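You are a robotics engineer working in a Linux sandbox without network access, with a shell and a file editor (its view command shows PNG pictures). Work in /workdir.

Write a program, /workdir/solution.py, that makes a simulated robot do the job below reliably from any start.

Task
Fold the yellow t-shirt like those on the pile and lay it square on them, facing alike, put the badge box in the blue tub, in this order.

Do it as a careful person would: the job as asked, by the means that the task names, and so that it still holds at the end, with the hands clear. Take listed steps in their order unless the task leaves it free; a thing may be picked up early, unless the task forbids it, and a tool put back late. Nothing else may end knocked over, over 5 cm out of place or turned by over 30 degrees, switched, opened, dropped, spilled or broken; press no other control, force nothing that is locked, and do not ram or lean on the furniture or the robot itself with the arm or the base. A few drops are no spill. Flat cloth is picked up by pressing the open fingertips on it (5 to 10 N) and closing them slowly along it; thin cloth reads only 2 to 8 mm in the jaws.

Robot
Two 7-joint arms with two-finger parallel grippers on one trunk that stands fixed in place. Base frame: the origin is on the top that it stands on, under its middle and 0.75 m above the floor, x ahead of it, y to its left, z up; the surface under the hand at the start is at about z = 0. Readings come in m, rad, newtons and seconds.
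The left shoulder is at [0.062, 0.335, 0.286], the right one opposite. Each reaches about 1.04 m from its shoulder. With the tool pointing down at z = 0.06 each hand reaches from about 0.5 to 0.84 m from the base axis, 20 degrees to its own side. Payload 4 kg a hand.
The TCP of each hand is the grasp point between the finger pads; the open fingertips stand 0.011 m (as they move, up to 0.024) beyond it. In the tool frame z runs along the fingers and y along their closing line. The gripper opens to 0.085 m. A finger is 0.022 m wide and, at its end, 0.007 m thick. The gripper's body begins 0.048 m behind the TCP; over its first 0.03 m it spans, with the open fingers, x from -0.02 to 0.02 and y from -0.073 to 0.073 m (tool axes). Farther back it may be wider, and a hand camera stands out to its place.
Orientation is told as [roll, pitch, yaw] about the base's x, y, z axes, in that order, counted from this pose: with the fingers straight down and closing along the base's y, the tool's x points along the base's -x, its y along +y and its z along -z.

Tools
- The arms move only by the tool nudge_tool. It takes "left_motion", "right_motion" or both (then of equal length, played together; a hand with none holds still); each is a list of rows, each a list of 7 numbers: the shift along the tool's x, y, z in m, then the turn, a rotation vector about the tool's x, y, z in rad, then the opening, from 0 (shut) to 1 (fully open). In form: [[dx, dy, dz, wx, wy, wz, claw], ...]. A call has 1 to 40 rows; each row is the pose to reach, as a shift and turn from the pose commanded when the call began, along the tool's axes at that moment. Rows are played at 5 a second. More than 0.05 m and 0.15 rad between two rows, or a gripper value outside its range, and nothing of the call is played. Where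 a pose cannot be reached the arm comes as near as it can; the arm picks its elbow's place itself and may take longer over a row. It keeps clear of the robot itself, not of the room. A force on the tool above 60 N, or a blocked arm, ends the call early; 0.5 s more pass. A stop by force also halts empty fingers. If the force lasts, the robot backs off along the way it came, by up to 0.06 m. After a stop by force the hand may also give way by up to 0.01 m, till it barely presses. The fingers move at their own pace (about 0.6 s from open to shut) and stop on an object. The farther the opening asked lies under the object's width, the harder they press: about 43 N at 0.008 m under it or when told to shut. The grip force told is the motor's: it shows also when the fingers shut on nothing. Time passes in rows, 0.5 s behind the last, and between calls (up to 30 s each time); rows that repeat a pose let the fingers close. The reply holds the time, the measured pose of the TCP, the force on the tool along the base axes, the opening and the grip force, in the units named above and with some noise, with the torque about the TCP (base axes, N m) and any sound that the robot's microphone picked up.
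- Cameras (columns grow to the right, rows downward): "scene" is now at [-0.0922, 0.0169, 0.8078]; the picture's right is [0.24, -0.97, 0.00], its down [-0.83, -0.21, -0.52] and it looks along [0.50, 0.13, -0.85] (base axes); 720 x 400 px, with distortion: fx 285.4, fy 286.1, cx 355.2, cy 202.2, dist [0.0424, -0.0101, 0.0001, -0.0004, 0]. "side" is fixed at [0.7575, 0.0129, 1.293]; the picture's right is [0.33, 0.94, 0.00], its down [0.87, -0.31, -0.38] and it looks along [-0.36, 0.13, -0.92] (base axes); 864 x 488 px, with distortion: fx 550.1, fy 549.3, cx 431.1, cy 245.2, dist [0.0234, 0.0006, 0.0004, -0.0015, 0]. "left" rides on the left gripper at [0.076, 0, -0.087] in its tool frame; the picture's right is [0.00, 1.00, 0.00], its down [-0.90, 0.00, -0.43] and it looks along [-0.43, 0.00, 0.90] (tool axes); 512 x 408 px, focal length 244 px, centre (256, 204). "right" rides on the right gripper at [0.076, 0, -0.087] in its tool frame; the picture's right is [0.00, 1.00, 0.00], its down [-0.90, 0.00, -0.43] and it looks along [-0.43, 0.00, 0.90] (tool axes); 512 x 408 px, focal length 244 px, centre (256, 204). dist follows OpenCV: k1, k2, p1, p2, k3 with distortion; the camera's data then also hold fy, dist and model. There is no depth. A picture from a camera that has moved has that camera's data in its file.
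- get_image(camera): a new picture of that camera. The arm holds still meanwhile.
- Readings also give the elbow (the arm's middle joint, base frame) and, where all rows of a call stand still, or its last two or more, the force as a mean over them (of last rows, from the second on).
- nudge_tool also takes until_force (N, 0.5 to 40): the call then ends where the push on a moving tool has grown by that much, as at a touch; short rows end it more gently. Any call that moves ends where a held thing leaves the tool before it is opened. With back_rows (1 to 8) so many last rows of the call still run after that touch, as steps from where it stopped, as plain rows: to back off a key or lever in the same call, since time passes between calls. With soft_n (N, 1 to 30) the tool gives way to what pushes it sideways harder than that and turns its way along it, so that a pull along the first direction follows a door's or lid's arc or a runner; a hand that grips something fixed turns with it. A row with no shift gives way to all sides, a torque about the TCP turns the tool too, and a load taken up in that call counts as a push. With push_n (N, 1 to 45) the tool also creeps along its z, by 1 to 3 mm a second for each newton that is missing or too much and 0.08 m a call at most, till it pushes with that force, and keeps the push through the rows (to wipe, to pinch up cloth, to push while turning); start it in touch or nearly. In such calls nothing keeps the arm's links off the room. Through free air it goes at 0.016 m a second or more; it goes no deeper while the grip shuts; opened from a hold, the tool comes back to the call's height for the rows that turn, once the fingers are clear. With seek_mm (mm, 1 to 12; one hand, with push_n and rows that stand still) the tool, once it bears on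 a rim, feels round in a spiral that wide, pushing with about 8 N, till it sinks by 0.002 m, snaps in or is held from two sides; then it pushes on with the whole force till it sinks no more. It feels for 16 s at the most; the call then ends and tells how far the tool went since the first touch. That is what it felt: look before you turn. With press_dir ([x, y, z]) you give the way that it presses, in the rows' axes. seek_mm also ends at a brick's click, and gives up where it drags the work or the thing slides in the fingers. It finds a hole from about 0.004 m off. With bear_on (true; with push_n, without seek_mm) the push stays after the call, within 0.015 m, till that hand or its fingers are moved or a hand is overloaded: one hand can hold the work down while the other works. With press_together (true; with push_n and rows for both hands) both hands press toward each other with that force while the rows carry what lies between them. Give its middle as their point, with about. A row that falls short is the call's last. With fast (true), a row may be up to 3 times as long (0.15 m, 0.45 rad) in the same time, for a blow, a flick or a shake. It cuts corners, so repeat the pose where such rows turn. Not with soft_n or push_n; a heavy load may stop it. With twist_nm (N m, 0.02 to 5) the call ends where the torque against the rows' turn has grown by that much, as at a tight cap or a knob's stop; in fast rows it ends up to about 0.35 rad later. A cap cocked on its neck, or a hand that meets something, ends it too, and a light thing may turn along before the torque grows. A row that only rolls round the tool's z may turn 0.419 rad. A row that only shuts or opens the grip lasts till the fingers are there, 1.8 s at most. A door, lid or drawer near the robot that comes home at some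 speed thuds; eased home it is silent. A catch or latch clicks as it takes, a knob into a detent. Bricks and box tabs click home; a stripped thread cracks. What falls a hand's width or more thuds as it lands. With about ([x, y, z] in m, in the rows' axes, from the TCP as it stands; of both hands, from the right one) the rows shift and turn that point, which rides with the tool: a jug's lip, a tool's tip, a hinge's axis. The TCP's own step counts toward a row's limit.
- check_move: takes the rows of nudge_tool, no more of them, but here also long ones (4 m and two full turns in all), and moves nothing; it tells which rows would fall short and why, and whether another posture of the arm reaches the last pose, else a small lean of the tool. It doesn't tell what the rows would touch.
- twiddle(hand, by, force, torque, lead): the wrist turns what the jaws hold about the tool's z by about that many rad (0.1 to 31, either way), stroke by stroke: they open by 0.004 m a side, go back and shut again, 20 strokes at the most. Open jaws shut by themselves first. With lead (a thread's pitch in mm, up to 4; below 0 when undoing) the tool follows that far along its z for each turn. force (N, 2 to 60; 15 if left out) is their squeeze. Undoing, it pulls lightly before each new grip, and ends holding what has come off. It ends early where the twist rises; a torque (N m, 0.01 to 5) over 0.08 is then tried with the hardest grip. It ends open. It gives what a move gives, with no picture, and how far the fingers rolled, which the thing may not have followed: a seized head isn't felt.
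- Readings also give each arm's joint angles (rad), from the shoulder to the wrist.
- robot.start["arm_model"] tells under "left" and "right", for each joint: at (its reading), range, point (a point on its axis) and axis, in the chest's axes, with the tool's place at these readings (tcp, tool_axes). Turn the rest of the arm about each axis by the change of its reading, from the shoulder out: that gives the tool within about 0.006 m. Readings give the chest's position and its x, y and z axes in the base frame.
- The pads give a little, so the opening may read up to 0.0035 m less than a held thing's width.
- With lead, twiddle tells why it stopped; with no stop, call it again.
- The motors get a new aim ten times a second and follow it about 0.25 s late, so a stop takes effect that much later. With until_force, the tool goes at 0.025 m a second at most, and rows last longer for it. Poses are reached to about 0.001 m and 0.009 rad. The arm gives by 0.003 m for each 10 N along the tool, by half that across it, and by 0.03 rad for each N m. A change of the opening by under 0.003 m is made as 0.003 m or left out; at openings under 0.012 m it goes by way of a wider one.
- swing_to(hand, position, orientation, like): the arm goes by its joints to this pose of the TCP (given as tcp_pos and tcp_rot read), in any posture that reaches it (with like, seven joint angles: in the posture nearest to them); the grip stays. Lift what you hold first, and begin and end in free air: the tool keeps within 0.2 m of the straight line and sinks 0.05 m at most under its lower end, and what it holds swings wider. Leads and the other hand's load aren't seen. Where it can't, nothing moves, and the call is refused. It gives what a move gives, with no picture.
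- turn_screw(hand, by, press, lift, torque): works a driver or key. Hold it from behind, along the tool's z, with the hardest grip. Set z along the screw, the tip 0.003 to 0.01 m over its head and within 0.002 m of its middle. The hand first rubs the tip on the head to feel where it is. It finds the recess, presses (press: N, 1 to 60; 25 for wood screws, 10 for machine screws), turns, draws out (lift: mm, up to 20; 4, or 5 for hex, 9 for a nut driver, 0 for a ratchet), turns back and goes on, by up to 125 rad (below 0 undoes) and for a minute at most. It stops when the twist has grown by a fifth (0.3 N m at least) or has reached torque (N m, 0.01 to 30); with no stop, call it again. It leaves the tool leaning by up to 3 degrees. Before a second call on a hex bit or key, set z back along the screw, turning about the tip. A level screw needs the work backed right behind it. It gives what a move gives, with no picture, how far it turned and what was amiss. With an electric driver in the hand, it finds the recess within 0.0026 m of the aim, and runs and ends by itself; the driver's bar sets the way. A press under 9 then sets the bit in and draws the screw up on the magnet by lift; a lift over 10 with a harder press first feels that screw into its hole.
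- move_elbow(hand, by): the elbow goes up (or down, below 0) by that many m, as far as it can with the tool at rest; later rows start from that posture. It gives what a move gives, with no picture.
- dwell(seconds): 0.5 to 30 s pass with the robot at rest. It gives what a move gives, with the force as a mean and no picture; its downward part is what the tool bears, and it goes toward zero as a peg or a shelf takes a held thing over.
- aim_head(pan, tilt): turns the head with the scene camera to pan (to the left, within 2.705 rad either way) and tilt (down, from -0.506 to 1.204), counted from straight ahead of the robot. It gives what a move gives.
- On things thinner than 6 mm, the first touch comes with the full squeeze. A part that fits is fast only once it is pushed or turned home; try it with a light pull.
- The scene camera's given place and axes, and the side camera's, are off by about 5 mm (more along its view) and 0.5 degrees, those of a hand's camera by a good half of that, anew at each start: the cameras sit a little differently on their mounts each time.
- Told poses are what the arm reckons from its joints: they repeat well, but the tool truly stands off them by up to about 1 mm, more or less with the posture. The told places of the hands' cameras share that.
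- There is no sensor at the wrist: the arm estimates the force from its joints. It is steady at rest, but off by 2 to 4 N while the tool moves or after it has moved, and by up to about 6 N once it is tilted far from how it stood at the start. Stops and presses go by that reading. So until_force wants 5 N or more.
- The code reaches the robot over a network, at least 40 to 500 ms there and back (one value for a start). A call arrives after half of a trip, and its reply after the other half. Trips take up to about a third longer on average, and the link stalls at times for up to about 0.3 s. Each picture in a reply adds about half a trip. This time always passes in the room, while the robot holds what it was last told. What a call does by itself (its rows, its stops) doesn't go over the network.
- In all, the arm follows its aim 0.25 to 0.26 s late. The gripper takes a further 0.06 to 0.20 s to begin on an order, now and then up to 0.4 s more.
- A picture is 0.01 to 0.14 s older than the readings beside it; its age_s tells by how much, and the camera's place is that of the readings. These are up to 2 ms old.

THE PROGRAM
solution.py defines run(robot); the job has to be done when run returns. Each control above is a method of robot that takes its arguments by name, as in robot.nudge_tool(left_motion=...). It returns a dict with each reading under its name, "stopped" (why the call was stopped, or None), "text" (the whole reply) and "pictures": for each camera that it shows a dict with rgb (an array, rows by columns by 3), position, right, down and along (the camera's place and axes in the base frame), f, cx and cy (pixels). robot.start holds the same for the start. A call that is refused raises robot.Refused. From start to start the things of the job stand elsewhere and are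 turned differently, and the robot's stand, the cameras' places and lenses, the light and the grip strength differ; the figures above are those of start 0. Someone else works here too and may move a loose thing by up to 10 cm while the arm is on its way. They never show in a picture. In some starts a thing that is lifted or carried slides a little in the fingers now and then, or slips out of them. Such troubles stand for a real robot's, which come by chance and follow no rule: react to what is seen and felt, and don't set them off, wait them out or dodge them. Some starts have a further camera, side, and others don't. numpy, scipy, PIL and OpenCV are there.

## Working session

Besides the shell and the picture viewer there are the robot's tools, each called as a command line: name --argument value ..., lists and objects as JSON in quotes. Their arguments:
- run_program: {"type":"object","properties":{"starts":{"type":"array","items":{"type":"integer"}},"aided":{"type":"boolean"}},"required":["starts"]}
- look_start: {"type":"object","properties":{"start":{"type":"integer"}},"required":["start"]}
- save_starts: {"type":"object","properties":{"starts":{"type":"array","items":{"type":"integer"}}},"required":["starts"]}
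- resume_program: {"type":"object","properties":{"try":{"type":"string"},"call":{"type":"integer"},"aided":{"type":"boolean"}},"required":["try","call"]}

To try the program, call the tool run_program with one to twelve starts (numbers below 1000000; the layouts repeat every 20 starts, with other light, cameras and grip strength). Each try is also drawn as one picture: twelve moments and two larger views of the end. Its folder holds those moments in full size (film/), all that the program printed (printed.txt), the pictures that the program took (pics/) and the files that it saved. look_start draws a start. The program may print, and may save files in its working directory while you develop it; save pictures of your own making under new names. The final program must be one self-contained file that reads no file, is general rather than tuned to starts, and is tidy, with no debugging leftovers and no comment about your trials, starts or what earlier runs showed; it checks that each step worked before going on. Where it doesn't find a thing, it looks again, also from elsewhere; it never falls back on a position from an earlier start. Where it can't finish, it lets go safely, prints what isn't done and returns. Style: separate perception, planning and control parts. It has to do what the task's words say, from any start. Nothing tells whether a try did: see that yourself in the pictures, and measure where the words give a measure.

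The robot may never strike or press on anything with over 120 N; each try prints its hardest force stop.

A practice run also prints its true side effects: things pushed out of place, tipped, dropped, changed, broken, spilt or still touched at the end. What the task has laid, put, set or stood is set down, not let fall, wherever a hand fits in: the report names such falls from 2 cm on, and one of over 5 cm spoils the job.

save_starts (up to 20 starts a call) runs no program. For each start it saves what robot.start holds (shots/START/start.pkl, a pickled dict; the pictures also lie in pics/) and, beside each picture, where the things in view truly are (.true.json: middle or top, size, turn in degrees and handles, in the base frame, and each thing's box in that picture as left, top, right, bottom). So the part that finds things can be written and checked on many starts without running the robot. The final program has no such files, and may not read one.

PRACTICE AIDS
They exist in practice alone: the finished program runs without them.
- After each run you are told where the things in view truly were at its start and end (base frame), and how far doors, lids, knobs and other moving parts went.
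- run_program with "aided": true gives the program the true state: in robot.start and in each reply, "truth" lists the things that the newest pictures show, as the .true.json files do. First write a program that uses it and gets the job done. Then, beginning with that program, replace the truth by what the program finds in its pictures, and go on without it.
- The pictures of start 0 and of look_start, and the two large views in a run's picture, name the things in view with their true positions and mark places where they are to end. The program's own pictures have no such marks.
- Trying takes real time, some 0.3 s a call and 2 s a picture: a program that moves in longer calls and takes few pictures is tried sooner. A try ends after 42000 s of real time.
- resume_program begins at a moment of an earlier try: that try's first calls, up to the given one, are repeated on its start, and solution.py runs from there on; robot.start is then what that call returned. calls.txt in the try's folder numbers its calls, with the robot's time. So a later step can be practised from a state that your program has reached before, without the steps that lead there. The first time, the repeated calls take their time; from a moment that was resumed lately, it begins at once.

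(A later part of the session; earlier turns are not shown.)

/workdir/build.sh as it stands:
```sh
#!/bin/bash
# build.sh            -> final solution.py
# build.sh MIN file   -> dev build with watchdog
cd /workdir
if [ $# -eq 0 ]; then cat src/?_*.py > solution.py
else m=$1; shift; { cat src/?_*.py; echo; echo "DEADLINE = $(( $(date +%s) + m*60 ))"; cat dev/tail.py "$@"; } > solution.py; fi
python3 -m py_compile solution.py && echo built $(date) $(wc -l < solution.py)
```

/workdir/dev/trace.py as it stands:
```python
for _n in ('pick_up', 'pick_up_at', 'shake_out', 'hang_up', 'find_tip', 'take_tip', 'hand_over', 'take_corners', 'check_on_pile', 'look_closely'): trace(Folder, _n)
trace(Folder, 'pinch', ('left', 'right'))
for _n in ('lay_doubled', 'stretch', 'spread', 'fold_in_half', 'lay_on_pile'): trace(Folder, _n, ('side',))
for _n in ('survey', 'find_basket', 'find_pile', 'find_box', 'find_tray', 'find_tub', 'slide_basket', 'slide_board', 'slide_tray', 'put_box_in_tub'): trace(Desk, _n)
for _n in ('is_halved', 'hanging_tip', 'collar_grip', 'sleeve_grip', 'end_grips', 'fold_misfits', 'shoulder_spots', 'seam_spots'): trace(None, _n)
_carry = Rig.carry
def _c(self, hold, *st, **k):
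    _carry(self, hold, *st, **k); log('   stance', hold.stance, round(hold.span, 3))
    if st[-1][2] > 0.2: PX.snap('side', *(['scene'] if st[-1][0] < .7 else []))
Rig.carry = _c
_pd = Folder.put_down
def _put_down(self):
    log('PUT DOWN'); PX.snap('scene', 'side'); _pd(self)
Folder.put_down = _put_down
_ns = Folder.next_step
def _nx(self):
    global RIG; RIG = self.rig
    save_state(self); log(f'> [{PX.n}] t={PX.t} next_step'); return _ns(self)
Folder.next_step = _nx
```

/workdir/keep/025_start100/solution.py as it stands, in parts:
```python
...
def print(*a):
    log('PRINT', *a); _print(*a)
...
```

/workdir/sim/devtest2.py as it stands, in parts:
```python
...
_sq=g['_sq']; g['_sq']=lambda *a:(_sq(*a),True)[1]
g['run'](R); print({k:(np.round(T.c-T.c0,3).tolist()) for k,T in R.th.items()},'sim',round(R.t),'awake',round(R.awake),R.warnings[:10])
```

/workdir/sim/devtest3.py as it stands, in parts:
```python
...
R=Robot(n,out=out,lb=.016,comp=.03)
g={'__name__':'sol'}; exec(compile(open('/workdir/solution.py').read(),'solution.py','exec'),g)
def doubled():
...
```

```bash
cd /workdir; for l in 100 107 108 113 115 116 117; do echo "== $l"; grep -v "^        [lr] " runs/025_start$l/log.txt | tail -4 | head -2 | cut -c1-150; grep "^        r " runs/025_start$l/log.txt | tail -1 | cut -c1-90; done
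{ cat /tmp/solution_v17.py; echo; echo "DEADLINE = $(( $(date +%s) + 100000 ))"; cat dev/tail.py dev/trace.py dev/b4.py; } > /tmp/standin17.py
cp sim/o/000_start3/log.txt /tmp/v18_log3.txt
sed 's#/workdir/solution.py#/tmp/standin17.py#' sim/devtest2.py > sim/devtest2o.py
sed 's#/workdir/solution.py#/tmp/standin.py#' sim/devtest3.py > sim/devtest3s.py
cd sim; (timeout 70 python3 devtest2o.py 3 2>&1 | tail -2 > /tmp/o17.txt) & (timeout 70 python3 devtest3s.py 7 2>&1 | tail -4 > /tmp/o18b.txt; grep -h "Traceback\|Error\|> .*stretch\|> .*lay_doubled\|TROUBLE" o/000_start7/log.txt | head >> /tmp/o18b.txt) & wait
echo v17; cat /tmp/o17.txt; echo v18 doubled; cat /tmp/o18b.txt; grep "^[<>] \[\(2[5-9]\|3[0-9]\|8[0-9]\)\]" /tmp/v18_log3.txt | cut -c1-80
```

```text
== 100
   [49] nudge_tool 8 {'fast': True} t=130.9 dt=3.4 real=16 22:33 
   [50] nudge_tool 16 {'until_force': 8} t=135.0 dt=4.1 real=182 22:36 
        r [ 0.4   -0.304  0.03 ] F[0.4 0.6 7.1] w=0.0855 g=0.8 q[-0.2  0.6 -0.4  2.2  0.6 
== 107
   [60] nudge_tool 8 {'fast': True} t=132.4 dt=3.4 real=44 22:33 
   [61] nudge_tool 16 {'until_force': 8} t=136.3 dt=3.9 real=173 22:36 
        r [ 0.411 -0.309  0.029] F[-1.2  0.1  7. ] w=0.0858 g=1.3 q[-0.2  0.7 -0.4  2.2  0
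== 108
   [49] nudge_tool 16 {'until_force': 8} t=115.7 dt=3.9 real=181 22:35 
   [50] nudge_tool 16  t=119.6 dt=3.9 real=177 22:38 
        r [ 0.401 -0.022  0.025] F[-1.7 -5.8  3.3] w=0.0851 g=0.3 q[ 0.5  0.8 -0.4  1.8  0
== 113
   [54] nudge_tool 8 {'fast': True} t=137.1 dt=3.1 real=21 22:33 
   [55] nudge_tool 16 {'until_force': 8} t=141.1 dt=4.0 real=176 22:36 
        r [ 0.412 -0.304  0.029] F[0.8 1.3 5.2] w=0.0855 g=0.9 q[-0.2  0.7 -0.4  2.1  0.6 
== 115
   [49] nudge_tool 8 {'fast': True} t=131.7 dt=4.0 real=43 22:33 
   [50] nudge_tool 16 {'until_force': 8} t=135.9 dt=4.2 real=166 22:36 
        r [ 0.398 -0.303  0.03 ] F[0.  1.1 6.2] w=0.0854 g=0.4 q[-0.2  0.6 -0.4  2.2  0.6 
== 116
   [60] nudge_tool 8 {'fast': True} t=138.2 dt=2.8 real=28 22:34 
   [61] nudge_tool 16 {'until_force': 8} t=142.0 dt=3.8 real=158 22:36 
        r [ 0.396 -0.298  0.029] F[-0.2  1.1  3.8] w=0.0856 g=0.9 q[-0.2  0.6 -0.4  2.2  0
== 117
   [60] nudge_tool 8 {'fast': True} t=150.0 dt=3.9 real=47 22:33 
   [61] nudge_tool 16 {'until_force': 8} t=154.1 dt=4.1 real=176 22:36 
        r [ 0.404 -0.3    0.03 ] F[-1.6  1.1  4.9] w=0.0853 g=0.3 q[-0.2  0.7 -0.4  2.2  0
v17
The badge box is in the tub, and the shirt is on the pile.
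{'basket': [0.0, 0.001, 0.0], 'board': [0.0, -0.006, 0.0], 'pile': [0.0, -0.006, 0.0], 'box': [0.044, 0.21, 0.0], 'tub': [0.0, 0.0, 0.0], 'tray': [0.006, 0.004, 0.0]} sim 239 awake 66 ['!! [37] t=58.6 hand touches basket 13', '!! [56] t=114.4 press left 33', '!! [86] t=181.0 hand touches basket 17', '!! [87] t=192.8 hand touches basket 17']
v18 doubled
  File "/workdir/sim/devtest3s.py", line 6, in <module>
    n=int(sys.argv[1]); uf,face,layer,mirror,steps=map(float,sys.argv[2:7]); out=f'/workdir/sim/o/000_start{n}'; shutil.rmtree(out,ignore_errors=True); os.makedirs(out); os.chdir(out)
                        ^^^^^^^^^^^^^^^^^^^^^^^^^^
ValueError: not enough values to unpack (expected 5, got 0)
> [30] find_tray
< [32] t=49.1 find_tray B([0.659 0.526] -18 [0.105 0.085 0.009])
< [32] t=49.1 slide_tray None
> [32] slide_basket
> [32] find_basket
< [34] t=50.5 find_basket B([ 0.405 -0.096] 4 [0.31 0.24 0.06])
> [38] find_basket
< [83] t=165.5 find_pile B([0.385 0.722] -2 [0.37  0.322 0.067])
< [83] t=165.5 slide_board None
> [83] slide_basket
> [83] find_basket
< [85] t=166.7 find_basket B([ 0.405 -0.372] 4 [0.31 0.24 0.06])
> [89] find_basket
grep: o/000_start7/log.txt: No such file or directory
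```

```bash
cd /workdir; ./build.sh; mkdir -p old/v18; cp src/?_*.py old/v18/; cp /tmp/solution_v17.py old/solution_v17_tried.py
cd sim; (timeout 60 python3 devtest3s.py 7 0.1 1 1 1 2 2>&1 | tail -2 | cut -c1-300 > /tmp/a.txt; grep -h "Traceback\|Error\|stretch\|lay_doubled\|TROUBLE" o/000_start7/log.txt | head -8 >> /tmp/a.txt) &
(sed "s#^_sq=.*##; s#^g\['run'\](R)#g['lies_square']=lambda *a: True; g['run'](R)#" devtest2.py > devtest2f.py; timeout 60 python3 devtest2f.py 11 2>&1 | tail -3 | cut -c1-400 > /tmp/b.txt) & wait
echo doubled; cat /tmp/a.txt; echo final; cat /tmp/b.txt; cd ..; echo leftovers; grep -n "truth\|open(\|imwrite\|DEADLINE\|dev_run\|np.save\|np.load\|pickle" solution.py; python3 -c "import runpy; print(runpy.run_path('solution.py')['run'])"; wc -l solution.py
```

```text
built Sat Jan 2 22:44:07 UTC 2027 1638
doubled
!! [38] t=62.4 hand touches basket 17
{'basket': [0.0, -0.255, 0.0], 'board': [0.0, 0.0, 0.0], 'pile': [0.0, 0.0, 0.0], 'box': [0.021, 0.093, 0.0], 'tub': [0.0, 0.0, 0.0], 'tray': [0.024, 0.081, 0.0]} sim 156 awake 76 ['!! [37] t=59.2 hand touches basket 16', '!! [38] t=62.4 hand touches basket 17']
> [44] stretch
< [53] t=89.7 stretch None
> [62] lay_doubled
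< [92] t=153.2 lay_doubled None
final
!! [71] t=157.8 hand touches basket 14
The badge box is in the tub, and the shirt is on the pile.
{'basket': [0.0, -0.0, 0.0], 'board': [-0.0, 0.002, 0.0], 'pile': [-0.0, 0.002, 0.0], 'box': [0.012, 0.189, 0.0], 'tub': [0.0, 0.0, 0.0], 'tray': [0.0, 0.0, 0.0]} sim 187 awake 54 ['!! [25] t=41.4 hand touches basket 16', '!! [26] t=44.6 hand touches basket 17', '!! [44] t=88.7 press left 33', '!! [70] t=154.6 hand touches basket 12', '!! [71] t=157.8 hand touches basket 14']
leftovers
<function run at 0x7fc5b9bdca40>
1638 solution.py
```

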